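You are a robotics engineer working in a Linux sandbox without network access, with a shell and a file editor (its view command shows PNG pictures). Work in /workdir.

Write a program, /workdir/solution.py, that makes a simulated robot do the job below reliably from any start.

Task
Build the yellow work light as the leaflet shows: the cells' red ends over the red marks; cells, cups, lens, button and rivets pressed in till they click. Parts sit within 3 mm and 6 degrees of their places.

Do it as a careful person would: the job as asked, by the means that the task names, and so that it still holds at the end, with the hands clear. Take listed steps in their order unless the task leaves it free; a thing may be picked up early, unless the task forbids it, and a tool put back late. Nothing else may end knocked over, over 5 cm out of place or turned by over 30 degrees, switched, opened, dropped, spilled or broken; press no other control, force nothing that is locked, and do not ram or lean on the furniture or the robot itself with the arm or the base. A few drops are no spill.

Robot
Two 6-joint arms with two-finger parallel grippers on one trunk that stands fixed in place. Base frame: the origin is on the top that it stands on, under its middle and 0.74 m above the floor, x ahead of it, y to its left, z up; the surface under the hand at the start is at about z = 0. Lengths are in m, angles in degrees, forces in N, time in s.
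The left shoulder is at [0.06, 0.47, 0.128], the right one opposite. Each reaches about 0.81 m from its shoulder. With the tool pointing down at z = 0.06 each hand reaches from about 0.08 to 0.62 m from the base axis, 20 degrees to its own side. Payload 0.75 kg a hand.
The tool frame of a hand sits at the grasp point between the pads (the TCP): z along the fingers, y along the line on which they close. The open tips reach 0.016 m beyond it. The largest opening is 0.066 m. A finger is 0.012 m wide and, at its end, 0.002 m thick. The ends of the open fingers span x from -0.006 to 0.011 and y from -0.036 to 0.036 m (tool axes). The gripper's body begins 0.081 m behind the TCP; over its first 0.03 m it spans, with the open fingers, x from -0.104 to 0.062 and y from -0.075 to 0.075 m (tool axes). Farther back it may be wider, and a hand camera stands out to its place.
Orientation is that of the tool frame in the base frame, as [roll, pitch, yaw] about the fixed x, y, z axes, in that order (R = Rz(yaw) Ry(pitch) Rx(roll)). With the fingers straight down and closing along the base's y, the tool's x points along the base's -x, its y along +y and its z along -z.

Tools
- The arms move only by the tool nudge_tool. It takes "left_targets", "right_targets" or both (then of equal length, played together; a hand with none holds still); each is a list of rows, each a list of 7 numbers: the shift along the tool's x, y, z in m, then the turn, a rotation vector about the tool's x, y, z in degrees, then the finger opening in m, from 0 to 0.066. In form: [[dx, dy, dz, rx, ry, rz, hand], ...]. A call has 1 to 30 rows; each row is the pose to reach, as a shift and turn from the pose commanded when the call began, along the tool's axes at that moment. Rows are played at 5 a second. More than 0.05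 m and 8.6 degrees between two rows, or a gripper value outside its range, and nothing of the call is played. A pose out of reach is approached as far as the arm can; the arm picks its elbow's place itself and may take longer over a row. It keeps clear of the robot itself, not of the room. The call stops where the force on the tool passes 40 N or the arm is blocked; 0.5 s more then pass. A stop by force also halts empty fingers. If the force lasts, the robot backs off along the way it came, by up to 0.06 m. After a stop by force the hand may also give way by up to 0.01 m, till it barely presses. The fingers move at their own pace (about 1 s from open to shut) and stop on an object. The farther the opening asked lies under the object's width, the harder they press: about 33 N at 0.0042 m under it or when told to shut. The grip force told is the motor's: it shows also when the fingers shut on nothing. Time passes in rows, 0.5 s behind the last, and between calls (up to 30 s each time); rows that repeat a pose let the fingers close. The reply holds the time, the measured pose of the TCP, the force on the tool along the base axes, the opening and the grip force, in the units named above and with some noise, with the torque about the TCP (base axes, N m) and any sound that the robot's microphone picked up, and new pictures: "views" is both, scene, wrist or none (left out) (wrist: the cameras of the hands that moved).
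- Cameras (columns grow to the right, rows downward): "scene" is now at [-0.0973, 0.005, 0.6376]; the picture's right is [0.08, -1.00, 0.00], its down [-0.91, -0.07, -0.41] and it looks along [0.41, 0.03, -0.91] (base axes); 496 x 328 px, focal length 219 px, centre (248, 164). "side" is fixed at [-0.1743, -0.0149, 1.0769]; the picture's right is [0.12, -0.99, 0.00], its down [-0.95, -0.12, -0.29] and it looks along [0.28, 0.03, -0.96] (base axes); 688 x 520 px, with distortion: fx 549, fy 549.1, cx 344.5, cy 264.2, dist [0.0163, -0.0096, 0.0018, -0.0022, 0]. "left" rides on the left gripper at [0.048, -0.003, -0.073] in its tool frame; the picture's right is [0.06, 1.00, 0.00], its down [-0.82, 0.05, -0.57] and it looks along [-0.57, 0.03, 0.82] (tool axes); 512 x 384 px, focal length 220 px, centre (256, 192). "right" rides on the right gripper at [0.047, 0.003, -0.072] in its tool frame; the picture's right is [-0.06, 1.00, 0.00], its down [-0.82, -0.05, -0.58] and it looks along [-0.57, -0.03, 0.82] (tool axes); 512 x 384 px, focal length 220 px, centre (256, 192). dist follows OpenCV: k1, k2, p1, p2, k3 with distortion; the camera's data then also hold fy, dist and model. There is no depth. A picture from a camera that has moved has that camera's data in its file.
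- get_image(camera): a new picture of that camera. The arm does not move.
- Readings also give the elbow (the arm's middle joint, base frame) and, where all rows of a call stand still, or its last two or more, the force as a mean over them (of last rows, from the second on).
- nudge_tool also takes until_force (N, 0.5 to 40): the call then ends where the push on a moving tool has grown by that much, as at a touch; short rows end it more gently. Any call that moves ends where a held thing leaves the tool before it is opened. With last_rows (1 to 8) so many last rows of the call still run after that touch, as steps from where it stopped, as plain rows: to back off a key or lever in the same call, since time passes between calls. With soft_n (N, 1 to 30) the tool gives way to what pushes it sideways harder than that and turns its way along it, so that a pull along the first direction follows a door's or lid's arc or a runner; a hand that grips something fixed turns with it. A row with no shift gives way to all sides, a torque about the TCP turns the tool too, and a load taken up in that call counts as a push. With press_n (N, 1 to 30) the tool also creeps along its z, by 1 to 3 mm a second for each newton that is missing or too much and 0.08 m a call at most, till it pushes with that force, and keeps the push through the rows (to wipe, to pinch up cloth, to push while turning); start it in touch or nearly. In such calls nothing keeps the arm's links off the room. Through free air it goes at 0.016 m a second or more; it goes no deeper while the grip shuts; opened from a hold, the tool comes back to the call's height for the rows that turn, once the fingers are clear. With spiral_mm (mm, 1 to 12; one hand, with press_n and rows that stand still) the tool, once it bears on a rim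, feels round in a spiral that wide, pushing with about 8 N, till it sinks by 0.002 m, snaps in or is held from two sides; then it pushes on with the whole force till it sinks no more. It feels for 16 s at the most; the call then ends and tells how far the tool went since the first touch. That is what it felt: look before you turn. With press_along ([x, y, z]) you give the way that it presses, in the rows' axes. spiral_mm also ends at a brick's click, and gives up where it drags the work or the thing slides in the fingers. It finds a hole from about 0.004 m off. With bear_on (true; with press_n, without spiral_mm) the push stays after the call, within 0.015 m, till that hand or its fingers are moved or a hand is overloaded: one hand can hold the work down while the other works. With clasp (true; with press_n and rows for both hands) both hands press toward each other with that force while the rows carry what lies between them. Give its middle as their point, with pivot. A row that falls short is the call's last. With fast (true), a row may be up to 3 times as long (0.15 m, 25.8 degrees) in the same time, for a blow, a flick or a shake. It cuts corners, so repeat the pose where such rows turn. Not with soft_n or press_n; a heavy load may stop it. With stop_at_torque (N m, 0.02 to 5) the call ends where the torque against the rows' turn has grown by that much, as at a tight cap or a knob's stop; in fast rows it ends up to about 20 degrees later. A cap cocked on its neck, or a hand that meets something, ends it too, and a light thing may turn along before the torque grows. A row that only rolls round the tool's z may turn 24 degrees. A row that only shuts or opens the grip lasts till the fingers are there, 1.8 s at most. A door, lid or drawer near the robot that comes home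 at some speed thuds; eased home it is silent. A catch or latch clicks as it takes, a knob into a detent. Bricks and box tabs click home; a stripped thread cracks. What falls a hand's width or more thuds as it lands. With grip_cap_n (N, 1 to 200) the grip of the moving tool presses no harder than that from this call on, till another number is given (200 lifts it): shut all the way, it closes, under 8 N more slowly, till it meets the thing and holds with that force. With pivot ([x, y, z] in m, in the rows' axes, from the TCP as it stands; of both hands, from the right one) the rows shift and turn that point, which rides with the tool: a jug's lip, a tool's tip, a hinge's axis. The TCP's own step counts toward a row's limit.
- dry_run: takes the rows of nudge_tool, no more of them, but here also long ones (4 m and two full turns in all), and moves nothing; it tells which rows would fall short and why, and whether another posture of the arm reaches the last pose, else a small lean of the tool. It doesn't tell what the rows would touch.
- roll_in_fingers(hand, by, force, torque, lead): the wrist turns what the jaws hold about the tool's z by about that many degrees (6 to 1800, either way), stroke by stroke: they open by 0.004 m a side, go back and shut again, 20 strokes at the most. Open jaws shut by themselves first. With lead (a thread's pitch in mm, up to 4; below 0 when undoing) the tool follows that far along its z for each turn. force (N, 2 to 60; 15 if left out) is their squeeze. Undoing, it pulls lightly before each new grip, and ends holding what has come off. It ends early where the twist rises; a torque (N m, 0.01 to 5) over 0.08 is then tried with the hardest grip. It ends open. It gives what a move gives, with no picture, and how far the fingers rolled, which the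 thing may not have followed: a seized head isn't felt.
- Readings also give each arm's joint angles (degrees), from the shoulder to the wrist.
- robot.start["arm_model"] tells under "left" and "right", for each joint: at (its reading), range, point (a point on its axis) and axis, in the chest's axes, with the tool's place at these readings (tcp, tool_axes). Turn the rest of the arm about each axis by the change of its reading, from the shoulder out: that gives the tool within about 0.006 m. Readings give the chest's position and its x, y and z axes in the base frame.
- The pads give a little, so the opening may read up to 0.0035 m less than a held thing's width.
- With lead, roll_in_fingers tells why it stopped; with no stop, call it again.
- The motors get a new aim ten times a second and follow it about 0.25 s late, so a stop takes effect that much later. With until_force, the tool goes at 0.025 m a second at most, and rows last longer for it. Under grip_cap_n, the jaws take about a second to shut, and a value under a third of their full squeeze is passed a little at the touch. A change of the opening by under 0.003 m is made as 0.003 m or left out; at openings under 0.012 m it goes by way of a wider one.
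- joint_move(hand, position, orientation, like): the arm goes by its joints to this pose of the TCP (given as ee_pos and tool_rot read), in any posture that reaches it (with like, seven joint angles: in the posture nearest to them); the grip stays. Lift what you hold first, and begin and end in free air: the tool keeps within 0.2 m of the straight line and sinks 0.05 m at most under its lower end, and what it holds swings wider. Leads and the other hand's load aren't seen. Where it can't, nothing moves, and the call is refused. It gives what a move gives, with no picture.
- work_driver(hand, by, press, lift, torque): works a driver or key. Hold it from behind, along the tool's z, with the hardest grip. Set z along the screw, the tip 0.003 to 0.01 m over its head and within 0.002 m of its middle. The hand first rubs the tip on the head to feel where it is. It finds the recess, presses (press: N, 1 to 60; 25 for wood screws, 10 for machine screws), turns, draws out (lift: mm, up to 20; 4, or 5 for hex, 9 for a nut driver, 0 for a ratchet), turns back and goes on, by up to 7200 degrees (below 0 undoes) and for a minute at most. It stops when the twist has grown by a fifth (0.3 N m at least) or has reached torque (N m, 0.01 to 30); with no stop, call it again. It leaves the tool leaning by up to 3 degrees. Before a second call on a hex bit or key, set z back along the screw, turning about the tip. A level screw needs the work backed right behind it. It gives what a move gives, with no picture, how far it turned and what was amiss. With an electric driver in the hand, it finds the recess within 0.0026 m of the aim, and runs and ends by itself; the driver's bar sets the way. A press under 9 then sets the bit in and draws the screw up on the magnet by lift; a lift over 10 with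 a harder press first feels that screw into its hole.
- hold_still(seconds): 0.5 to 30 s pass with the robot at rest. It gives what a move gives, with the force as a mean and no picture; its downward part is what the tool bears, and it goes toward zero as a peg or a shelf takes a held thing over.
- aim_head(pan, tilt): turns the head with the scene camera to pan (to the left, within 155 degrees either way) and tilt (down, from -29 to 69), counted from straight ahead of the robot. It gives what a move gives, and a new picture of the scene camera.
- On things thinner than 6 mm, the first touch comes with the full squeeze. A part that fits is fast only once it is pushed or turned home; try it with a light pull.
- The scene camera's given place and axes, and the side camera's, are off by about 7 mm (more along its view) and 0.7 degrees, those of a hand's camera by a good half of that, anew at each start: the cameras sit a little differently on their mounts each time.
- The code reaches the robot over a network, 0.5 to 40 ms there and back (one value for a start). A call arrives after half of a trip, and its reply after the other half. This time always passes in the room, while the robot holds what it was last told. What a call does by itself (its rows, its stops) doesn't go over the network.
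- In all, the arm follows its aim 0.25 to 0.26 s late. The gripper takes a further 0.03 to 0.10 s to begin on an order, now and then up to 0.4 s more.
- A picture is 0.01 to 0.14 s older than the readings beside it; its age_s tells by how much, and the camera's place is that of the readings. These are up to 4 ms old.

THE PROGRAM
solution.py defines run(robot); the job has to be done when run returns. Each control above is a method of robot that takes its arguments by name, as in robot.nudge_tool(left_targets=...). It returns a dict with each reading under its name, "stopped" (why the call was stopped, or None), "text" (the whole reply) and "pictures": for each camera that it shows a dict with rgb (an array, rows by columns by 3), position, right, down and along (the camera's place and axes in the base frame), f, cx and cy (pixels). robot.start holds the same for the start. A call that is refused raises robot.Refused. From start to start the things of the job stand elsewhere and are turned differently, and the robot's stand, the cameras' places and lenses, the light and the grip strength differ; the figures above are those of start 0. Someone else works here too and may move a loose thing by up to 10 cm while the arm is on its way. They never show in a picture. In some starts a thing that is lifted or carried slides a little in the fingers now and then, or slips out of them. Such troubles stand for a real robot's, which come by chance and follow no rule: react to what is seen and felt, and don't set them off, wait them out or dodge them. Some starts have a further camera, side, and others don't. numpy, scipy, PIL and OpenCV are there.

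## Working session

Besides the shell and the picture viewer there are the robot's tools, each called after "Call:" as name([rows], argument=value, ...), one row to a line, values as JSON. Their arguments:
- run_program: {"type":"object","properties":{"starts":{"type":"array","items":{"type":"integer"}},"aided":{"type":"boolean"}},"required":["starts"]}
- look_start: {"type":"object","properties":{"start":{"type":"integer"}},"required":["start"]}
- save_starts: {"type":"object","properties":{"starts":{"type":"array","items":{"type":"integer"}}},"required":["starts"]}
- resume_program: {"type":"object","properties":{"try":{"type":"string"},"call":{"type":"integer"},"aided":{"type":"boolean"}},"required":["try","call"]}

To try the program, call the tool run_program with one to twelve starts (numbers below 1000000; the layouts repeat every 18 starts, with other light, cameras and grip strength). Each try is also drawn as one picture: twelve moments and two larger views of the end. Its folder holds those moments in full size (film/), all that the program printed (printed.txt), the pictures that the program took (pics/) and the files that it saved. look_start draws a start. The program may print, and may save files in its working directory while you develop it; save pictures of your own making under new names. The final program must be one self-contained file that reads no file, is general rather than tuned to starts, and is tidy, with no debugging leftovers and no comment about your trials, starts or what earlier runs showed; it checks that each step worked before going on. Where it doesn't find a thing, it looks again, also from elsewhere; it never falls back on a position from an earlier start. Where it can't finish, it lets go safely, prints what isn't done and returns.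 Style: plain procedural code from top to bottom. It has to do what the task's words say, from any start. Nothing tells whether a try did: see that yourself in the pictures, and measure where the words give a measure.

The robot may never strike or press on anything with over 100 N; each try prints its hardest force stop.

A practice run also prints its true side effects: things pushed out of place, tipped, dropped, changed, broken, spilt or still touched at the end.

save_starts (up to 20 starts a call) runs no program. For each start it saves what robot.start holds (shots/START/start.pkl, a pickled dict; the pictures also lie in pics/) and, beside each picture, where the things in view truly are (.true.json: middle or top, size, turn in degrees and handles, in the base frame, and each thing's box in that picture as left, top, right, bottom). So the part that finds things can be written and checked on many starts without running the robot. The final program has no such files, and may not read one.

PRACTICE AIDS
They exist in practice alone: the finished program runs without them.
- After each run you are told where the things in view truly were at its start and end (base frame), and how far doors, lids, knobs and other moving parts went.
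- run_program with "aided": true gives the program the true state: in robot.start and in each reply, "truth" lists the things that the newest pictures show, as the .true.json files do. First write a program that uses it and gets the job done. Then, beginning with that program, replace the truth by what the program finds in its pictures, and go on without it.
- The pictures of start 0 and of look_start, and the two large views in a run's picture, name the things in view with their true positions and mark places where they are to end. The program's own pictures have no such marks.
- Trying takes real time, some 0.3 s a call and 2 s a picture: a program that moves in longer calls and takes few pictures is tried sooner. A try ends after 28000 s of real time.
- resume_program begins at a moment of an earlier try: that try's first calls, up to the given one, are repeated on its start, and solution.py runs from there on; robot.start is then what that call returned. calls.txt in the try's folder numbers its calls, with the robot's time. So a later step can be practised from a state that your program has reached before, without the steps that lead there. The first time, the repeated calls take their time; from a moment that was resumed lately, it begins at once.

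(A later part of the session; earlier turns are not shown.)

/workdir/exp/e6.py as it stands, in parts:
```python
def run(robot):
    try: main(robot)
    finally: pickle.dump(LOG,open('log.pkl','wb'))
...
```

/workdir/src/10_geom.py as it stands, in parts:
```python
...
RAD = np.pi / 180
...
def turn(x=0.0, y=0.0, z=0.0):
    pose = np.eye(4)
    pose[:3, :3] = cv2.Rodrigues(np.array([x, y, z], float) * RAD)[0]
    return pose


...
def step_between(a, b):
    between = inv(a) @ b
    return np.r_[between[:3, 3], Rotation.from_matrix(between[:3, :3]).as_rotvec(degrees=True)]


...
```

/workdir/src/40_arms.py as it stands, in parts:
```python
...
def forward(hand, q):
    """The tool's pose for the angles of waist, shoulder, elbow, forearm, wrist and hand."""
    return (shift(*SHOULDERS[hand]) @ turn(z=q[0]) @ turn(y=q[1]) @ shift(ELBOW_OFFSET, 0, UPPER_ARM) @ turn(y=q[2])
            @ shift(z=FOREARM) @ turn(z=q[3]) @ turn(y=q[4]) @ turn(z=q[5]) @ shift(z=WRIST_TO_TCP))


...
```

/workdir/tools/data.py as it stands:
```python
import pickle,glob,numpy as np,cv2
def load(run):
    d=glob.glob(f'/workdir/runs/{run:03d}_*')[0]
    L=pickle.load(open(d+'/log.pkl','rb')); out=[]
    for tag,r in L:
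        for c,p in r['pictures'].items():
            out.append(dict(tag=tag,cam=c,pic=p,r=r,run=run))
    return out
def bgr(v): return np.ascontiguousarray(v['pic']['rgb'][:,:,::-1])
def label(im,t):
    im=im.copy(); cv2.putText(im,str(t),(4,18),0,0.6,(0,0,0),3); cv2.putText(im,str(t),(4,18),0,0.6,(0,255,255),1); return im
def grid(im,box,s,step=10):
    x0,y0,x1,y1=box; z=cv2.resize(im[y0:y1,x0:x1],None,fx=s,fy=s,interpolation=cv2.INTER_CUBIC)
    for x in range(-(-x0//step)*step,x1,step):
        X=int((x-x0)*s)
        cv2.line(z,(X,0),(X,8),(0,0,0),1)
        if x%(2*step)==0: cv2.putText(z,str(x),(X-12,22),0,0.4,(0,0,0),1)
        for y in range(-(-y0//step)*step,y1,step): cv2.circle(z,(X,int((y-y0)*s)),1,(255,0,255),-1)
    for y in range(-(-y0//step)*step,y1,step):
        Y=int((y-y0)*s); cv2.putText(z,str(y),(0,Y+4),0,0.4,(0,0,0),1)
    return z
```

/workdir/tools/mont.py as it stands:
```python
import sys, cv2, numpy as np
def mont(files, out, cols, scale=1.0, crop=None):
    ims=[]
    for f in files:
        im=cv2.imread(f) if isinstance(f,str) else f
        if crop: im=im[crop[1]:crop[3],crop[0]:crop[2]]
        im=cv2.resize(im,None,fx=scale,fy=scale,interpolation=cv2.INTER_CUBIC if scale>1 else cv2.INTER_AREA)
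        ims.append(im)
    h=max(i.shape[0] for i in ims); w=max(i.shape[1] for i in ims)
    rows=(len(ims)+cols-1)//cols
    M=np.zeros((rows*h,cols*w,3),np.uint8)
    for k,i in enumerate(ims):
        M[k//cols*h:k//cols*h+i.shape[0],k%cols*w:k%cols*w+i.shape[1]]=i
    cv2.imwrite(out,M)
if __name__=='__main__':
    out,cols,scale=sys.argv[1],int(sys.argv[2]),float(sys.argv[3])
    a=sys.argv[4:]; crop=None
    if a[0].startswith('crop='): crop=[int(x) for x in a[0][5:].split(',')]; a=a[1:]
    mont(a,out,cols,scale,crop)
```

```bash
cd /workdir && cat runs/009_start1/printed.txt; cat runs/009_start1/calls.txt | cut -c1-250
```

```text
{'stopped': None, 'text': 'every row is in reach', 'every row is in reach': ''}
{'stopped': None, 'text': "right hand would fall short: row 1 (row 1: the arm would meet the robot's body; short by 0.063 m and 20.0 degrees; no clear posture reaches the last pose from here; it does with the tool turned by [0.0, 15.0, 0.0] degrees about the base axes)", 'right hand would fall short': "row 1 (row 1: the arm would meet the robot's body; short by 0.063 m and 20.0 degrees; no clear posture reaches the last pose from here; it does with the tool turned by [0.0, 15.0, 0.0] degrees about the base axes)"}
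60 [0.2042, -0.0315, 0.0508] F [5.6, 16.36, -1.97] T [-0.25, 0.06, 0.01] lag [ 0.35 -1.56  0.69  0.5  -0.56  0.26] None
30 [0.2026, -0.031, 0.0338] F [0.91, 1.24, 4.68] T [-0.3, 0.1, 0.03] lag [ 0.14  0.44  0.05  0.53 -0.34  0.  ] None
20 [0.2029, -0.03, 0.0233] F [0.89, 2.25, 4.91] T [-0.35, 0.08, 0.01] lag [ 0.15  0.29  0.2   0.5  -0.25  0.01] None
10 [0.2028, -0.03, 0.0147] F [1.04, 2.03, 9.23] T [-0.35, 0.18, 0.0] lag [ 0.12  0.39  0.35  0.54 -0.58 -0.04] None
0 [0.2028, -0.0301, 0.0147] F [-1.7, -5.21, 25.43] T [-0.58, 0.33, 0.05] lag [ 0.11  1.5   0.58  0.58 -1.7   0.03] None
-10 [0.2022, -0.0289, 0.0148] F [-3.16, -12.19, 38.38] T [0.29, -0.07, -0.03] lag [ 0.05  2.58  0.9   0.44 -2.72  0.14] stopped in row 4 (right hand): the force on the tool passed its limit at 50 N (the readings are from after the stop); the commanded pose is now the measured one
-20 [0.2026, -0.0284, 0.0146] F [-1.19, -2.71, 14.54] T [-0.51, 0.23, 0.03] lag [ 0.11  3.61  1.23  0.37 -3.89  0.23] None
-30 [0.2027, -0.0274, 0.0145] F [-2.97, -8.07, 29.68] T [-0.69, 0.41, 0.06] lag [ 0.12  4.69  1.51  0.27 -4.97  0.3 ] None
-10 [0.202, -0.0302, 0.0148] F [-1.42, -3.22, -0.74] T [0.33, -0.03, -0.02] lag [ 0.13  2.65  0.78  0.29 -2.92  0.29] None
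10 [0.2009, -0.0335, 0.0246] F [0.0, 0.9, -7.19] T [0.41, -0.07, -0.01] lag [ 0.1   1.29  0.9   0.35 -3.15  0.25] None
30 [0.2008, -0.0337, 0.0446] F [-0.1, 0.94, -7.12] T [0.32, -0.05, -0.02] lag [ 0.11  1.26  0.93  0.3  -3.05  0.29] None
60 [0.2005, -0.0336, 0.0737] F [0.44, 1.68, -7.5] T [0.36, -0.05, -0.03] lag [ 0.07  1.01  1.14  0.29 -3.    0.28] None
until [0.202, -0.0302, 0.0731] F [0.4, 1.0, -1.0] T [0.18, -0.09, -0.02] lag [  0.13   8.18   5.8    0.27 -13.79   0.34] stopped in row 2 (right hand): the force on the tool changed by as much as was asked; the commanded pose now lies on the row's line, as far along as the tool got
 0.128]
chest axes: [[1.0, 0.0, 0.0], [0.0, 1.0, 0.0], [0.0, 0.0, 1.0]]
head pan, tilt: [-12.0, 48.5]
stops so far: 1, the hardest at 50 N
stopped in row 2 (right hand): the force on the tool changed by as much as was asked; the commanded pose now lies on the row's line, as far along as the tool got
up [0.2023, -0.0284, 0.0571] F [0.76, 1.82, 4.94] T [-0.34, 0.0, 0.03] lag [-0.01  0.77  0.19  0.56  0.05  0.07] None
down [0.2027, -0.027, 0.0425] F [0.69, 2.09, 5.0] T [-0.34, 0.05, 0.03] lag [-0.    0.64  0.48  0.54 -0.02  0.07] None
touch [0.1998, -0.0271, 0.0217] F [0.63, 2.05, 4.9] T [-0.36, 0.02, 0.03] lag [ 0.01  0.12  0.58 -0.39 -0.29 -0.  ] None
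press [0.2003, -0.0269, 0.0143] F [-0.97, -3.0, 19.45] T [-0.48, 0.03, 0.04] lag [ 0.08 -0.37 -0.16 -0.42  1.36  0.08] None
0.48, 0.03, 0.04]
right_opening: 0.0
right_grasp_force: 0.1
right_joint angles: [72.3, 29.5, 0.0, 89.6, 0.4, 60.1, 72.3]
right_elbow: [0.1211, -0.2801, 0.36]
right joints allow a turn about the tool's z of: [100.0, -240.0]
chest position: [0.0001, 0.0001, 0.128]
chest axes: [[1.0, 0.0, 0.0001], [0.0, 1.0, 0.0], [-0.0001, 0.0, 1.0]]
head pan, tilt: [-12.0, 48.5]
stops so far: 1, the hardest at 50 N
rest [0.2003, -0.0269, 0.0143] F [-1.56, -5.33, 20.78] T [-0.48, 0.04, 0.03] lag [ 0.09 -0.31 -0.26 -0.46  1.5   0.12] None
up [0.1978, -0.0326, 0.0395] F [0.24, 0.8, -7.47] T [0.3, -0.15, 0.02] lag [-0.01 -2.71 -1.79 -0.37  2.93 -0.05] None
down [0.1995, -0.0284, 0.0383] F [1.0, 4.78, 2.75] T [-0.34, 0.09, 0.03] lag [ 0.06 -1.57 -0.84 -0.46  2.39  0.05] None
1 3.2 s nudge_tool
2 5.4 s nudge_tool
3 5.4 s dry_run
4 5.5 s dry_run
5 8.8 s nudge_tool
6 10.3 s nudge_tool
7 11.7 s nudge_tool
8 12.8 s nudge_tool
9 14.1 s nudge_tool
10 15.2 s nudge_tool
11 16.4 s nudge_tool
12 17.7 s nudge_tool
13 19.1 s nudge_tool
14 20.6 s nudge_tool
15 22.1 s nudge_tool
16 23.6 s nudge_tool
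17 25.0 s nudge_tool
18 26.5 s nudge_tool
19 27.8 s nudge_tool
20 29.4 s nudge_tool
21 31.9 s nudge_tool
22 33.0 s nudge_tool
23 35.2 s nudge_tool
24 36.5 s nudge_tool
```

```bash
cd /workdir && cat exp/f_arm.py; cat > /tmp/a.py <<'E'
import sys; sys.path.insert(0,'tools')
from dev import *
exec(open('src/40_arms.py').read())
import pickle
L=pickle.load(open('runs/009_start4/log.pkl','rb'))
LAG=np.array([0.2,0.2,0.6,0.2,-0.25,0.15])
for tag,r in L[1:]:
    if 'cmd' not in r: continue
    T=forward('right',r['cmd']-LAG); e=step_between(T,forward('right',r['q']))
    print(tag, (r['q']-r['cmd']+LAG), T[:3,:3]@e[:3], r['right_force'], r['time'])
E
python3 /tmp/a.py | head -30; head -c 1500 shots/0/pics/000_scene.true.json
```

```text
import sys; sys.path.insert(0,'/workdir/tools')
from pfit import *
import kin
from scipy.optimize import least_squares
def fkT(h,q):
    P,R=kin.fk(h,q); T=np.eye(4); T[:3,:3]=R; T[:3,3]=P*1000; return T
W=load(5); t=[t for t in truth(14) if 'back' in t['name']][0]; print(t['centre'],t['yaw'])
D=[]
for i in list(range(4,21))+list(range(28,33)):
    v=W[i]; h=v['cam']; view=hview(v); r=lock(view,SHAPES['back'],tpose(t),40,spread=(30,30,30,10,10,10)); T=toolpose(v['r'],h)
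    q=kin.ik(h,T[:3,3]/1000,T[:3,:3]); tau=kin.jac(h,q).T@np.r_[v['r'][h+'_force'],v['r'][h+'_torque']]
    D.append(dict(h=h,q=q,seen=inv(view['pose'])@r['pose'],C=r['certainty'],tau=tau,M=mount_of(5,h)))
def res(x,full=False):
    B=flat(*x[:3]); out=[];raw=[]
    for d in D:
        k=3+12*(d['h']=='right'); o=x[k:k+6]*RAD; M=stepped(d['M'],x[k+6:k+12])
        e=step_between(d['seen'],inv(fkT(d['h'],d['q']+o)@M)@B); raw.append(e)
        S=np.linalg.inv(d['C'])*0.3+np.diag([.2,.2,.2,.05,.05,.05])**2
        out.append(np.linalg.solve(np.linalg.cholesky(S),e))
    if full: return np.array(raw)
    return np.r_[np.concatenate(out),x[3:]/np.tile([3]*6+[.5]*3+[.3]*3,2),(x[:3]-[t['centre'][0]*1000,t['centre'][1]*1000,t['yaw']])/[1,1,.5]]
S=least_squares(res,np.r_[t['centre'][0]*1000,t['centre'][1]*1000,t['yaw'],np.zeros(24)]); print(S.x[:3]); print(S.x[3:].reshape(4,6))
for e,d in zip(res(S.x,True),D): print(d['h'][0],e,'q',(d['q']/RAD).round(),'tau',d['tau'])
 [ 0.15  0.82  0.16 -0.11 -0.71 -0.03] [ 3.94  0.42 -4.27] [6.3, 6.0, 4.1] 1.8
 [ 0.21  0.3   0.03 -0.03 -0.3  -0.24] [-1.27  1.71 -2.81] [0.6, 0.8, 4.1] 3.1
plain [ 0.36  0.58 -1.14 -0.32  0.55  0.44] [-0.95  3.36  0.8 ] [0.7, 1.4, 4.4] 4.0
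plain [ 0.38 -0.14  0.12 -0.32  0.    0.38] [-2.25  0.36  0.6 ] [0.2, 3.0, 5.0] 6.3
plain [-0.19 -0.06  0.05  0.23 -0.01 -0.26] [ 0.77 -0.46  0.3 ] [0.8, 0.8, 4.3] 8.6
plain [-0.02 -0.03  0.14  0.04 -0.2  -0.08] [ 0.04  0.06 -0.4 ] [1.7, 3.3, 5.2] 10.9
plain [-0.09  0.51  0.14  0.11 -0.08  0.2 ] [ 0.12 -0.95 -5.2 ] [4.1, 8.5, 1.7] 13.2
plain [-0.09  0.08 -0.08  0.06  0.13 -0.43] [ 0.49 -0.34 -0.3 ] [4.4, 10.1, 2.6] 15.5
plain [ 0.17 -0.04 -0.1   0.    0.15  0.32] [-1.42  0.55  0.9 ] [3.1, 8.1, 3.2] 17.9
plain [ 0.14 -0.56 -0.17 -0.01  0.19  0.38] [-0.89  0.95  5.8 ] [1.3, 3.2, 4.5] 20.2
plain [ 0.18 -0.04  0.11 -0.35 -0.3   0.33] [-0.14  0.7  -0.2 ] [1.2, 2.7, 4.2] 22.5
plain [-0.13  0.14 -0.12  0.12  0.24 -0.52] [ 0.52 -0.61 -0.6 ] [0.2, 4.3, 4.9] 24.8
plain [-0.19  0.37  0.03  0.06 -0.27 -0.09] [ 1.51 -0.05 -3.4 ] [2.8, 5.9, 2.4] 27.1
plain [-0.08  0.34 -0.39  0.12  0.31 -0.18] [ 0.41  0.35 -1.  ] [4.0, 7.5, 2.4] 29.4
kick [ 0.14  0.9   1.16  0.05 -0.22  0.39] [ -3.05  -4.16 -13.8 ] [0.5, 1.3, -7.2] 30.1
kick [-0.   -0.69  1.09 -0.1  -0.43  0.2 ] [-0.75 -2.96  0.5 ] [-4.7, -11.0, -0.7] 32.4
kick [ 0.05 -0.03 -0.64 -0.    0.13 -0.05] [0.48 2.56 3.5 ] [1.9, 2.4, 3.6] 34.7
kick [-0.18 -0.15 -0.18  0.12  0.05 -0.25] [1.41 0.31 2.2 ] [1.2, 1.9, 4.9] 37.0
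kick [ 0.13  0.38 -0.36 -0.24  0.32  0.32] [-0.22  0.36 -1.5 ] [0.8, 1.2, 5.0] 39.4
kick [ 0.01 -0.13  0.78  0.27 -0.22 -0.07] [-1.92 -2.25 -2.8 ] [-4.6, -12.6, -0.7] 41.7
kick [ 0.08 -0.12  0.17 -0.25 -0.25 -0.09] [0.24 0.12 0.2 ] [-3.3, -9.8, 0.3] 44.0
kick [-0.11 -0.29 -0.12  0.28 -0.03 -0.15] [0.35 0.81 3.1 ] [1.1, 1.9, 3.8] 46.3
kick [ 0.42  0.21  0.55 -0.16 -0.07  0.37] [-3.85 -1.27 -4.6 ] [-5.7, -12.4, -0.9] 48.6
kick [-0.41 -0.12 -0.62 -0.1   0.16 -0.32] [4.56 0.82 4.2 ] [-0.9, -1.6, 3.6] 50.9
kick [-0.06  0.2  -0.23  0.15  0.19  0.17] [ 0.12  0.2  -0.6 ] [1.0, 2.0, 4.9] 53.2
kick [ 0.15 -0.03  0.04 -0.16 -0.17 -0.04] [-0.6   0.71  0.1 ] [0.6, 2.3, 4.2] 55.6
kickslow [ 0.1   0.46  1.1  -0.08 -0.52  0.43] [-1.8  -2.88 -9.7 ] [-3.9, -8.6, -2.9] 56.3
kickslow [ 0.07 -0.06 -0.11  0.06  0.3  -0.03] [-0.9  -0.18  1.1 ] [0.6, 1.6, 3.8] 59.0
kickslow [-0.1  -0.22  0.53 -0.02 -0.54  0.35] [ 0.74 -0.76 -0.8 ] [0.1, 1.7, 4.0] 61.7
kickslow [-0.03  0.22 -0.44  0.02  0.44 -0.32] [0.3  0.24 0.3 ] [0.6, 2.0, 5.2] 64.4
{"time_s": 0.0, "things": [{"name": "work light back", "centre": [0.325, -0.036, 0.022], "size": [0.21, 0.056, 0.045], "yaw": -90.0, "tilt": 0, "foot_top_z": [0.0, 0.045], "box": [236, 115, 300, 140]}, {"name": "switch board", "centre": [0.17, 0.152, 0.012], "size": [0.028, 0.04, 0.024], "yaw": -168.0, "tilt": 0, "foot_top_z": [0.0, 0.024], "box": [199, 163, 212, 172]}, {"name": "lamp strip", "centre": [0.297, -0.383, 0.006], "size": [0.144, 0.048, 0.012], "yaw": 84.0, "tilt": 0, "foot_top_z": [0.0, 0.013], "box": [350, 135, 397, 156]}, {"name": "work light front", "centre": [0.378, -0.296, 0.017], "size": [0.21, 0.056, 0.034], "yaw": -93.0, "tilt": 0, "foot_top_z": [0.0, 0.034], "box": [313, 107, 381, 134]}, {"name": "lithium cell", "centre": [0.161, 0.041, 0.009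], "size": [0.065, 0.018, 0.018], "yaw": -40.0, "tilt": 0, "foot_top_z": [0.0, 0.018], "box": [231, 163, 250, 181]}, {"name": "lithium cell", "centre": [0.086, 0.139, 0.009], "size": [0.065, 0.018, 0.018], "yaw": 151.0, "tilt": 0, "foot_top_z": [0.0, 0.018], "box": [195, 183, 213, 204]}, {"name": "beam cup", "centre": [0.428, -0.112, 0.008], "size": [0.03, 0.029, 0.016], "yaw": -114.0, "tilt": 0, "foot_top_z": [0.0, 0.016], "box": [286, 101, 295, 110]}, {"name": "beam cup", "centre": [0.475, -0.359, 0.008], "size": [0.03, 0.029, 0.016], "yaw": -175.0, "tilt": 0, "foot_top_z": [0.0, 0.016], "box": [355, 96, 365, 104]}, {"name": "beam cup", "centre": [0.193, -0.353, 0.008], "size": [0.03, 0.029, 0.016], "yaw": 179.0, "
```

```bash
cd /workdir && cat > /tmp/a.py <<'E'
import sys; sys.path.insert(0,'tools')
from dev import *
exec(open('src/40_arms.py').read())
import pickle
def jac(h,q):
    T=forward(h,q); J=[]
    for k in range(6):
        s=step_between(T,forward(h,q+np.eye(6)[k]*1e-3))/1e-3
        J.append(np.r_[T[:3,:3]@s[:3]/1000/RAD,T[:3,:3]@s[3:]])
    return np.array(J).T
for run in('009_start1','009_start4'):
    L=pickle.load(open(f'runs/{run}/log.pkl','rb')); X=[];Y=[]
    for tag,r in L[2:]:
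        if 'cmd' not in r: continue
        w=np.r_[r.get('right_mean force',r['right_force']),r['right_torque']]; tau=jac('right',r['q']).T@w
        X.append(r['cmd']-r['q']);Y.append(tau)
        if run.endswith('1'): print(r['cmd']-r['q'],tau, r['q']-r['q0'])
    X=np.array(X);Y=np.array(Y)
    if run.endswith('4'):
        # undo rebase
        c=[];off=np.zeros(6);prev=None
        for tag,r in L[2:]:
            if prev is not None: off+=prev-r['c0']
            c.append(r['cmd']+off-r['q']); prev=r['cmd']
        c=np.array(c)
        for k in range(6): 
            a=np.polyfit(c[:,k],Y[:,k],1); print(k,a,np.corrcoef(c[:,k],Y[:,k])[0,1],c[:,k].std(),Y[:,k].std())
        print(np.c_[c,Y][:24])
E
python3 /tmp/a.py
```

```text
[-0.1   0.07 -0.01  0.27 -0.49  0.1 ] [-0.3  -0.49  0.57 -0.03  1.   -0.03] [ 30.48  30.47 -22.46  -0.25  -8.36  30.48]
[ 0.35 -1.56  0.69  0.5  -0.56  0.26] [-0.09 -0.17 -4.69 -0.08 -3.21 -0.01] [  2.85  -3.1   26.73  -0.23 -22.63   3.14]
[ 0.14  0.44  0.05  0.53 -0.34  0.  ] [-0.19 -1.98 -1.43 -0.11  0.02 -0.03] [ 0.21  0.39  2.89 -0.03 -4.86  0.26]
[ 0.15  0.29  0.2   0.5  -0.25  0.01] [-0.06 -2.17 -1.77 -0.07 -0.13 -0.01] [-0.01  1.04  0.46  0.03 -1.59 -0.01]
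[ 0.12  0.39  0.35  0.54 -0.58 -0.04] [-0.17 -4.14 -2.82 -0.02 -0.07 -0.  ] [ 0.03  0.83  0.41 -0.04 -1.15  0.05]
[ 0.11  1.5   0.58  0.58 -1.7   0.03] [  0.05 -10.49  -4.15   0.07   1.71  -0.05] [ 0.01 -0.14  0.26 -0.04 -0.33 -0.07]
[ 0.05  2.58  0.9   0.44 -2.72  0.14] [ -0.37 -16.66  -6.11  -0.12   2.11   0.03] [ 0.06 -0.07  0.1   0.14 -0.41 -0.11]
[ 0.11  3.61  1.23  0.37 -3.89  0.23] [ 0.17 -5.86 -2.28  0.08  1.1  -0.03] [-0.06  0.01  0.03  0.07 -0.23 -0.09]
[ 0.12  4.69  1.51  0.27 -4.97  0.3 ] [  0.22 -12.04  -4.15   0.17   2.37  -0.06] [-0.01  0.01  0.01  0.11 -0.3  -0.07]
[ 0.13  2.65  0.78  0.29 -2.92  0.29] [0.15 0.42 1.08 0.14 0.38 0.02] [-0.01 -0.09  0.08 -0.03  0.73  0.01]
[ 0.1   1.29  0.9   0.35 -3.15  0.25] [ 0.12  2.8   1.19  0.11 -0.61  0.01] [ 0.03 -0.62 -1.04 -0.05  3.11  0.04]
[ 0.11  1.26  0.93  0.3  -3.05  0.29] [ 0.16  2.87  1.32  0.13 -0.51  0.02] [-0.01 -1.78 -1.2   0.04  2.89 -0.04]
[ 0.07  1.01  1.14  0.29 -3.    0.28] [ 0.01  2.99  1.21  0.09 -0.73  0.03] [ 0.04 -2.13 -2.46  0.01  4.59  0.01]
[  0.13   8.18   5.8    0.27 -13.79   0.34] [-0.05  0.2  -0.24 -0.04 -0.41  0.02] [-0.06  0.05  0.04  0.02 -1.13 -0.06]
[-0.01  0.77  0.19  0.56  0.05  0.07] [-0.05 -2.11 -1.68 -0.15 -0.09 -0.03] [ 0.14  0.94  1.73 -0.29 -3.49  0.27]
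[-0.    0.64  0.48  0.54 -0.02  0.07] [ 0.02 -2.18 -1.76 -0.08 -0.12 -0.03] [-0.01  1.33  0.81  0.02 -2.24  0.  ]
[ 0.01  0.12  0.58 -0.39 -0.29 -0.  ] [ 0.04 -2.15 -1.69 -0.08 -0.09 -0.03] [-0.02  2.01  0.96  0.92 -2.29  0.08]
[ 0.08 -0.37 -0.16 -0.42  1.36  0.08] [ 0.05 -8.21 -3.6  -0.1   1.04 -0.04] [-0.06  0.49  0.75  0.04 -1.65 -0.09]
[ 0.09 -0.31 -0.26 -0.46  1.5   0.12] [-0.03 -8.56 -3.13 -0.11  1.51 -0.03] [-0.01 -0.06  0.1   0.04 -0.14 -0.03]
[-0.01 -2.71 -1.79 -0.37  2.93 -0.05] [ 0.03  3.02  1.39 -0.06 -0.54 -0.02] [ 0.1  -1.77 -2.34 -0.08  6.6   0.17]
[ 0.06 -1.57 -0.84 -0.46  2.39  0.05] [ 0.26 -1.36 -1.99  0.07 -0.62 -0.03] [-0.07 -0.06  0.35  0.08 -1.83 -0.1 ]
0 [-0.73 -0.02] -0.409328743458661 0.14718635903155378 0.2635927911489614
1 [-1.98 -0.68] -0.49600184406377656 0.3371565897839482 1.3425135783413038
2 [-2.52  0.29] -0.5212954592385679 0.4218402065170977 2.036545549916423
3 [ 0.19 -0.08] 0.18006138991992604 0.10341888033647313 0.10628060945602046
4 [0.43 0.33] 0.10105094275608571 0.2526651911021018 1.0747029080055432
5 [-0.03 -0.01] -0.2818306100190376 0.22722916204960045 0.026931434792147973
[[-0.01 -0.1   0.57  0.23  0.05  0.39 -0.13 -1.81 -1.19  0.05  0.03 -0.01]
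 [-0.16 -0.38  1.74  0.52 -0.8  -0.29 -0.04 -2.05 -1.47 -0.03 -0.09 -0.04]
 [-0.18  0.34  0.48  0.52 -0.25 -0.23  0.42 -2.41 -1.99  0.18 -0.33  0.02]
 [ 0.01  0.4   0.43  0.3  -0.25  0.04 -0.18 -1.96 -1.28 -0.06  0.05 -0.05]
 [ 0.03  0.43  0.29  0.26 -0.05  0.11 -0.23 -2.55 -2.26 -0.02 -0.48  0.03]
 [ 0.12 -0.08  0.15  0.15  0.03 -0.09 -0.41 -1.11 -2.82 -0.07 -1.63  0.01]
 [ 0.21 -0.16  0.23  0.09 -0.1   0.34 -0.27 -1.59 -3.48 -0.01 -1.95  0.  ]
 [ 0.03 -0.11  0.33  0.09 -0.24  0.02 -0.02 -1.79 -3.04  0.06 -1.51  0.  ]
 [-0.1   0.44  0.5   0.1  -0.43 -0.35 -0.06 -2.16 -1.98  0.07 -0.44  0.02]
 [-0.28  0.48  0.4   0.45 -0.13 -0.69 -0.08 -2.02 -1.79  0.05 -0.36  0.01]
 [-0.16  0.34  0.52  0.33 -0.37 -0.16  0.68 -2.42 -2.28  0.19 -0.56  0.01]
 [ 0.03 -0.03  0.49  0.27 -0.1  -0.07 -0.23 -1.33 -2.26 -0.05 -1.09 -0.02]
 [ 0.1  -0.37  0.89  0.16 -0.41  0.11 -0.55 -1.4  -2.75 -0.16 -1.46  0.01]
 [-0.03 -1.27 -0.27  0.1  -0.19 -0.28 -0.    3.32  1.48  0.02 -0.54 -0.  ]
 [ 0.11  0.32 -0.2   0.25  0.02 -0.09  0.2   0.71  3.23  0.05  2.18  0.02]
 [ 0.05  0.35  0.44  0.26 -0.1  -0.03 -0.47 -1.66 -1.55 -0.08 -0.3   0.  ]
 [ 0.24  0.49  0.62  0.14 -0.15  0.22 -0.18 -2.31 -1.77 -0.02 -0.19 -0.03]
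 [ 0.11  0.11  0.98  0.38 -0.47 -0.1  -0.17 -2.35 -1.58 -0.11 -0.03  0.01]
 [ 0.09  0.24  0.2   0.12 -0.25 -0.03 -0.06  0.75  3.56 -0.08  2.4  -0.02]
 [ 0.02  0.36  0.04  0.36 -0.    0.06 -0.23  0.07  2.4  -0.    1.79  0.  ]
 [ 0.13  0.65  0.15  0.08  0.03  0.21 -0.21 -1.75 -1.43  0.02 -0.17  0.03]
 [-0.29  0.44 -0.4   0.24  0.09 -0.16  0.5   0.92  3.73  0.15  2.47  0.01]
 [ 0.12  0.56  0.22  0.34 -0.07  0.16  0.12 -1.68 -0.52  0.13  0.41  0.01]
 [ 0.19  0.35  0.45  0.19 -0.26 -0.01 -0.07 -2.29 -1.75 -0.17 -0.16 -0.04]]
```

```bash
cd /workdir && cat > /tmp/a.py <<'E'
import sys; sys.path.insert(0,'tools')
from dev import *
exec(open('src/40_arms.py').read())
import pickle
L=pickle.load(open(f'runs/009_start4/log.pkl','rb'))
c=[];W=[];off=np.zeros(6);prev=None
for tag,r in L[2:]:
    if prev is not None: off+=prev-r['c0']
    prev=r['cmd']
    if abs(r['right_ee_pos'][2]-0.08)>0.01: continue
    c.append(r['cmd']+off-r['q']); 
    R=turn(z=-r['q'][0])[:3,:3]; W.append(np.r_[R@r.get('right_mean force',r['right_force']),R@r['right_torque']])
c=np.array(c);W=np.array(W)
A=np.c_[c,np.ones(len(c)),np.arange(len(c))/len(c)]
for k in range(6):
    x=np.linalg.lstsq(A,W[:,k],rcond=None)[0]; print(k,x,W[:,k].std(),(A@x-W[:,k]).std())
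print(np.c_[c,W])
E
python3 /tmp/a.py
```

```text
0 [ 3.01 -3.25 15.37 -5.88 18.09  3.05  3.85 -7.86] 6.321458982817754 4.418798145350378
1 [-1.51  0.08 -0.48  1.09 -0.44  0.26 -0.26 -0.07] 0.533642756440115 0.4573087376239448
2 [ 1.03  4.23  6.29  0.61  4.46  1.63  0.9  -1.49] 2.5939656599482093 1.0533226021563422
3 [ 0.06  0.01  0.03 -0.07  0.09 -0.01  0.08 -0.12] 0.06005642272190146 0.047673598812034736
4 [ 0.33  0.16  0.5  -0.16  0.45 -0.07  0.1  -0.19] 0.2110561611502978 0.14571480822790128
5 [ 0.05  0.    0.01  0.03 -0.    0.   -0.02  0.03] 0.02694600075190638 0.023452942390156006
[[ -0.18   0.34   0.48   0.52  -0.25  -0.23   2.88   0.87   5.     0.02   0.24  -0.02]
 [  0.01   0.4    0.43   0.3   -0.25   0.04   1.04  -0.46   4.3    0.04   0.25   0.05]
 [  0.03   0.43   0.29   0.26  -0.05   0.11   3.69  -0.4    5.2    0.05   0.26  -0.03]
 [  0.12  -0.08   0.15   0.15   0.03  -0.09   9.4   -0.8    1.7    0.08   0.24  -0.01]
 [  0.21  -0.16   0.23   0.09  -0.1    0.34  11.    -0.53   2.6    0.1    0.25   0.  ]
 [  0.03  -0.11   0.33   0.09  -0.24   0.02   8.67  -0.03   3.2    0.06   0.23   0.  ]
 [ -0.1    0.44   0.5    0.1   -0.43  -0.35   3.45  -0.08   4.5    0.08   0.26  -0.02]
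 [ -0.28   0.48   0.4    0.45  -0.13  -0.69   2.95  -0.15   4.2    0.08   0.23  -0.01]
 [ -0.16   0.34   0.52   0.33  -0.37  -0.16   4.08   1.37   4.9   -0.08   0.25  -0.01]
 [  0.03  -0.03   0.49   0.27  -0.1   -0.07   6.51  -0.49   2.4    0.05   0.21   0.02]
 [  0.1   -0.37   0.89   0.16  -0.41   0.11   8.43  -1.06   2.4    0.04   0.22  -0.01]
 [ -0.03  -1.27  -0.27   0.1   -0.19  -0.28   1.39  -0.    -7.2    0.02  -0.22   0.  ]
 [  0.11   0.32  -0.2    0.25   0.02  -0.09 -11.95   0.44  -0.7   -0.05  -0.21  -0.02]
 [  0.05   0.35   0.44   0.26  -0.1   -0.03   2.92  -0.92   3.6    0.11   0.29   0.  ]
 [  0.24   0.49   0.62   0.14  -0.15   0.22   2.21  -0.42   4.9    0.07   0.25   0.03]
 [  0.11   0.11   0.98   0.38  -0.47  -0.1    1.41  -0.32   5.    -0.05   0.25  -0.01]
 [  0.09   0.24   0.2    0.12  -0.25  -0.03 -13.41  -0.18  -0.7   -0.04  -0.28   0.02]
 [  0.02   0.36   0.04   0.36  -0.     0.06 -10.33  -0.44   0.3    0.09  -0.28   0.  ]
 [  0.13   0.65   0.15   0.08   0.03   0.21   2.17  -0.35   3.8    0.08   0.27  -0.03]
 [ -0.29   0.44  -0.4    0.24   0.09  -0.16 -13.61   1.03  -0.9   -0.06  -0.25  -0.01]
 [  0.12   0.56   0.22   0.34  -0.07   0.16  -1.82   0.25   3.6    0.09   0.06  -0.01]
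 [  0.19   0.35   0.45   0.19  -0.26  -0.01   2.23  -0.22   4.9   -0.13   0.28   0.04]
 [  0.03   0.39   0.42   0.35  -0.1    0.03   2.36   0.25   4.2   -0.07   0.21   0.03]
 [ -0.03   0.45   0.52   0.29  -0.4    0.06   1.71   0.01   3.8   -0.01   0.25  -0.01]
 [  0.07   0.67  -0.01   0.31   0.14  -0.29   1.62   0.51   4.     0.05   0.26   0.02]
 [  0.1    0.45   0.43   0.29  -0.3    0.03   2.08   0.16   5.2   -0.03   0.25   0.09]
 [ -0.03   0.27   0.05   0.35  -0.15  -0.18 -10.86  -0.68   0.1   -0.04  -0.23   0.03]
 [ -0.06  -0.02   0.66   0.31  -0.38  -0.19  -6.35   0.37   1.6   -0.04  -0.08  -0.03]
 [  0.06   0.54   0.29   0.23  -0.07   0.    -0.44  -0.81   3.7    0.01   0.24  -0.04]
 [ -0.03   0.31   0.36   0.28  -0.31   0.    -7.28   0.89   1.3   -0.04  -0.13   0.01]
 [ -0.09   0.52  -0.02   0.33  -0.01  -0.02  -4.65  -0.18   1.2   -0.05  -0.23  -0.01]
 [  0.1    0.43   0.51   0.3   -0.37   0.21   1.73   0.24   4.7   -0.02   0.23   0.04]
 [ -0.11   0.28   0.65   0.28  -0.58  -0.22  -2.83  -0.43   2.8   -0.05   0.24  -0.01]
 [  0.16   0.5    0.21   0.28  -0.36   0.22  -5.56  -0.34   1.8   -0.07   0.1    0.04]
 [  0.23  -0.07  -0.91   0.36   0.3   -0.01  -8.33   0.25  -4.1    0.02  -0.2    0.  ]
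 [  0.1    0.44   0.59   0.38  -0.1   -0.15   1.35  -0.45   4.     0.01   0.24   0.02]
 [ -0.01   0.5    0.     0.32   0.3    0.01   2.71   0.18   4.3    0.03   0.27   0.05]
 [  0.35   0.37   0.71   0.23  -0.32   0.18   1.5   -0.81   5.1   -0.04   0.27   0.03]
 [  0.33   0.28   0.37   0.14  -0.24   0.48   1.43  -0.1    5.6    0.01   0.25   0.04]
 [  0.05   0.5    0.32   0.34  -0.33   0.05  -0.77  -0.51   3.7   -0.01   0.2    0.05]
 [  0.31   0.43  -0.22   0.22   0.01   0.43  -9.39  -0.98   0.8   -0.03  -0.23   0.  ]
 [  0.15   0.06   0.17   0.26  -0.1   -0.02 -13.    -0.14  -0.4   -0.06  -0.26   0.02]
 [  0.18   0.41  -0.02   0.29   0.5    0.17   2.32  -0.18   4.7   -0.09   0.22   0.04]
 [  0.24   0.69  -0.25   0.26   0.23   0.31   2.25  -0.86   4.6   -0.08   0.27   0.02]
 [  0.03   0.2    0.57   0.21  -0.55   0.1  -10.39  -0.48   0.5   -0.07  -0.26   0.03]
 [  0.37   0.43   0.53   0.22  -0.2    0.41   2.88   0.04   5.     0.02   0.26   0.03]]
```

```bash
cd /workdir && cat > /tmp/a.py <<'E'
import sys; sys.path.insert(0,'tools')
from dev import *
exec(open('src/40_arms.py').read())
import pickle
L=pickle.load(open(f'runs/009_start4/log.pkl','rb'))
off=np.zeros(6);prev=None
for tag,r in L[2:]:
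    if prev is not None: off+=prev-r['c0']
    prev=r['cmd']
    if abs(r['right_ee_pos'][2]-0.08)>0.01: continue
    c=r['cmd']+off
    R=turn(z=-73)[:3,:3]
    print(f'{tag:9s}',c,r['q'],R@(forward('right',c)[:3,3]-[240,0,80]),R@(forward('right',r['q'])[:3,3]-[240,0,80]))
print(L[5][1]['text'])
E
python3 /tmp/a.py
```

```text
plain     [69.22 32.68 71.5   0.2  76.37 68.85] [69.4  32.34 71.02 -0.32 76.63 69.08] [-2.08  2.38 -4.8 ] [-0.42  2.07  0.6 ]
plain     [68.82 32.72 71.54  0.52 76.3  68.6 ] [68.82 32.32 71.11  0.23 76.55 68.56] [-2.24  0.01 -5.39] [-0.79 -1.18  0.3 ]
plain     [68.93 33.24 70.7   0.3  76.64 69.31] [68.91 32.81 70.41  0.04 76.69 69.2 ] [ 0.1   0.03 -5.71] [ 1.62 -1.18 -0.4 ]
plain     [69.2  32.67 71.61  0.26 76.4  69.27] [69.08 32.75 71.45  0.11 76.37 69.36] [-2.68  2.44 -5.28] [-2.04  0.84 -5.2 ]
plain     [69.45 32.16 71.46  0.15 76.48 69.87] [69.24 32.32 71.23  0.06 76.58 69.53] [-1.72  4.18 -0.09] [-1.25  2.02 -0.3 ]
plain     [69.32 32.15 71.43  0.09 76.4  69.61] [69.29 32.26 71.09  0.   76.64 69.59] [-1.35  2.81  0.21] [-0.77  2.17  0.9 ]
plain     [69.08 32.67 70.7   0.09 76.6  69.13] [69.18 32.22 70.2  -0.01 77.04 69.48] [ 0.77  0.54 -0.69] [1.99 1.03 5.8 ]
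plain     [68.73 32.91 71.42  0.1  76.18 68.31] [69.01 32.43 71.02 -0.35 76.31 69.  ] [-1.59 -2.27 -6.46] [ 0.34 -1.46 -0.2 ]
plain     [68.65 33.09 71.08  0.45 76.58 68.62] [68.81 32.74 70.56  0.12 76.96 68.78] [-1.49 -1.81 -6.25] [-0.01 -1.68 -0.6 ]
plain     [68.98 32.65 71.71  0.33 76.13 68.87] [68.95 32.68 71.22  0.06 76.23 68.94] [-2.34  0.76 -5.65] [-0.46 -0.56 -3.4 ]
plain     [69.19 32.33 71.6   0.27 76.43 69.17] [69.09 32.7  70.71  0.12 76.85 69.06] [-2.46  2.39 -2.25] [-0.14  0.79 -1.  ]
kick      [69.09 31.34 69.2   0.16 79.56 68.92] [69.12 32.61 69.47  0.05 79.75 69.2 ] [-1.75  1.06 18.68] [-4.43  1.15  6.2 ]
kick      [69.09 32.23 71.58  0.16 76.3  68.92] [68.98 31.91 71.78 -0.1  76.28 69.  ] [-1.88  1.06 -1.26] [-2.61 -0.69  0.5 ]
kick      [69.23 32.73 70.81  0.25 76.6  68.64] [69.18 32.38 70.38 -0.   76.7  68.68] [ 0.34  2.47 -1.77] [2.21 0.99 3.5 ]
kick      [68.85 32.68 71.58  0.26 76.42 68.  ] [68.61 32.19 70.96  0.12 76.57 67.78] [-2.83 -0.67 -5.24] [-0.21 -3.41  2.2 ]
kick      [69.15 33.3  70.95  0.14 76.71 69.  ] [69.04 33.19 69.97 -0.24 77.18 69.1 ] [-1.28  1.47 -7.44] [ 1.65 -0.96 -1.5 ]
kick      [69.26 32.93 71.29  0.38 76.4  68.07] [69.17 32.68 71.09  0.27 76.65 68.1 ] [-1.37  3.29 -5.95] [-1.15  2.05 -2.8 ]
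kick      [68.97 33.22 70.24  0.12 76.73 68.67] [68.96 32.86 70.2  -0.25 76.74 68.61] [ 1.96 -0.36 -3.16] [ 2.33 -1.8   0.2 ]
kick      [69.22 32.75 71.09  0.36 76.56 68.93] [69.08 32.1  70.94  0.28 76.53 68.72] [-0.81  2.82 -3.34] [0.44 1.29 3.1 ]
kick      [69.36 33.12 71.05  0.08 76.65 69.22] [69.65 32.68 71.45 -0.16 76.56 69.39] [-1.29  3.15 -6.43] [-2.34  4.93 -4.6 ]
kick      [68.61 32.72 70.84  0.24 76.57 69.07] [68.49 32.16 70.62 -0.1  76.64 68.91] [-0.07 -3.02 -1.82] [ 1.01 -5.34  4.2 ]
kick      [69.16 32.74 71.63  0.34 76.34 68.33] [68.98 32.39 71.18  0.15 76.61 68.34] [-2.65  2.39 -5.98] [-1.26  0.03 -0.6 ]
kick      [69.31 32.89 71.26  0.19 76.4  69.24] [69.28 32.5  70.84 -0.16 76.49 69.21] [-1.17  3.05 -5.4 ] [0.7  1.47 0.1 ]
kickslow  [68.94 33.34 70.49  0.35 76.88 68.62] [68.97 32.89 69.96  0.06 77.27 68.56] [ 0.22  0.24 -5.5 ] [ 1.63 -0.55  1.1 ]
kickslow  [69.3  32.76 71.7   0.29 76.11 69.05] [69.23 32.1  71.71 -0.02 75.97 69.33] [-2.17  3.33 -6.58] [-1.22  1.61 -0.8 ]
kickslow  [68.95 33.11 70.95  0.31 76.74 67.69] [68.86 32.66 70.52  0.02 77.04 67.65] [-1.28  0.35 -5.79] [-0.04 -1.58  0.3 ]
kickslow  [69.28 32.67 71.77  0.29 76.14 68.75] [69.31 32.4  71.72 -0.05 76.29 68.92] [-2.49  3.21 -6.08] [-2.6   2.34 -3.5 ]
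kickslow  [69.1  33.25 70.08  0.35 76.84 68.86] [69.16 33.27 69.42  0.04 77.22 69.05] [ 2.44  1.51 -2.6 ] [4.13 0.85 0.6 ]
kickslow  [69.05 32.33 71.77  0.31 76.15 69.47] [68.99 31.8  71.48  0.08 76.22 69.47] [-2.39  1.26 -3.19] [-0.89 -0.17  3.  ]
kickslow  [69.3  33.07 71.09  0.23 76.6  68.95] [69.33 32.77 70.74 -0.05 76.91 68.94] [-1.26  3.12 -6.19] [-0.41  2.38 -1.7 ]
kickslow  [68.81 32.74 71.32  0.28 76.29 68.  ] [68.91 32.23 71.35 -0.06 76.29 68.02] [-1.24 -1.01 -4.49] [-0.95 -1.34 -0.1 ]
kickslow  [69.06 33.36 70.24  0.33 76.88 69.36] [68.96 32.93 69.73  0.04 77.25 69.15] [ 1.42  1.2  -4.42] [ 2.76 -0.83  2.  ]
kickslow  [69.25 32.92 71.39  0.3  76.27 68.84] [69.37 32.64 70.73  0.02 76.85 69.06] [-1.37  2.96 -6.39] [-0.05  2.91 -0.6 ]
kickslow  [68.88 32.66 71.73  0.28 75.97 69.45] [68.72 32.16 71.51  0.   76.33 69.22] [-1.93 -0.34 -5.78] [-1.9  -2.67 -0.3 ]
quick     [69.41 32.1  68.72  0.28 79.54 68.97] [69.17 32.17 69.63 -0.08 79.24 68.99] [ 0.28  4.12 14.49] [-3.04  1.06  9.2 ]
quick     [69.41 32.99 71.09  0.28 76.27 68.97] [69.31 32.55 70.5  -0.1  76.38 69.13] [ 0.04  4.12 -5.5 ] [2.7  1.77 1.4 ]
quick     [69.11 32.67 71.91  0.38 76.34 68.42] [69.13 32.18 71.91  0.06 76.04 68.41] [-3.98  2.18 -6.84] [-2.53  1.11 -2.5 ]
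quick     [69.16 32.71 71.35  0.32 76.73 68.87] [68.81 32.34 70.65  0.1  77.05 68.69] [-2.69  2.29 -4.36] [-0.42 -1.7   2.5 ]
quick     [69.7  32.76 71.76  0.23 76.24 69.82] [69.37 32.48 71.39  0.08 76.48 69.35] [-2.69  6.68 -6.85] [-1.72  3.24 -2.5 ]
quick     [69.36 32.78 71.24  0.14 76.39 69.4 ] [69.31 32.28 70.93 -0.19 76.72 69.35] [-0.97  3.31 -4.37] [-0.31  1.68  1.6 ]
quick     [68.97 32.88 71.38  0.34 76.22 68.26] [68.66 32.45 71.6   0.11 76.21 67.83] [-1.3   0.57 -5.96] [-2.16 -2.86 -3.3 ]
quick     [69.3  33.2  70.19  0.22 76.84 68.84] [69.15 33.14 70.02 -0.04 76.94 68.86] [ 2.07  2.91 -2.68] [ 2.42  0.64 -1.3 ]
quick     [69.14 32.83 70.56  0.26 76.74 68.93] [68.96 32.42 70.58 -0.03 76.23 68.76] [ 0.91  1.66 -1.38] [ 2.73 -1.05  2.1 ]
quick     [69.4  32.74 71.12  0.29 77.03 69.77] [69.17 32.05 71.37  0.02 76.79 69.46] [-2.5   4.28 -3.43] [-2.5   1.33  1.3 ]
quick     [69.47 33.12 70.72  0.26 76.82 69.83] [69.44 32.92 70.15  0.05 77.37 69.73] [-0.23  4.69 -4.76] [ 0.66  3.65 -0.1 ]
quick     [69.15 32.36 72.02  0.21 75.85 69.09] [68.78 31.93 71.49 -0.   76.04 68.68] [-2.47  1.85 -4.65] [-0.56 -2.26  1.8 ]
time: 8.6
left_ee_pos: [0.3031, 0.4788, 0.2584]
left_tool_rot: [-179.7, 0.0, -179.9]
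left_force: [6.7, -0.9, 2.3]
left_torque: [-0.04, -0.17, 0.04]
left_opening: 0.066
left_grasp_force: 0.0
left_joint angles: [-2.4, -21.6, 0.0, 106.0, 0.3, 95.7, -2.3]
left_elbow: [0.0051, 0.468, 0.4288]
right_ee_pos: [0.2409, -0.0011, 0.0803]
right_tool_rot: [179.9, -0.2, -179.8]
right_force: [0.8, 0.8, 4.3]
right_torque: [-0.22, 0.13, 0.05]
right_opening: 0.066
right_grasp_force: 0.1
right_joint angles: [68.8, 32.3, 0.0, 71.1, 0.3, 76.5, 68.5]
right_elbow: [0.1358, -0.2729, 0.35]
right joints allow a turn about the tool's z of: [100.0, -240.0]
chest position: [0.0, -0.0001, 0.1281]
chest axes: [[1.0, 0.0, 0.0], [0.0, 1.0, 0.0], [0.0, 0.0, 1.0]]
head pan, tilt: [0.5, 63.5]
```

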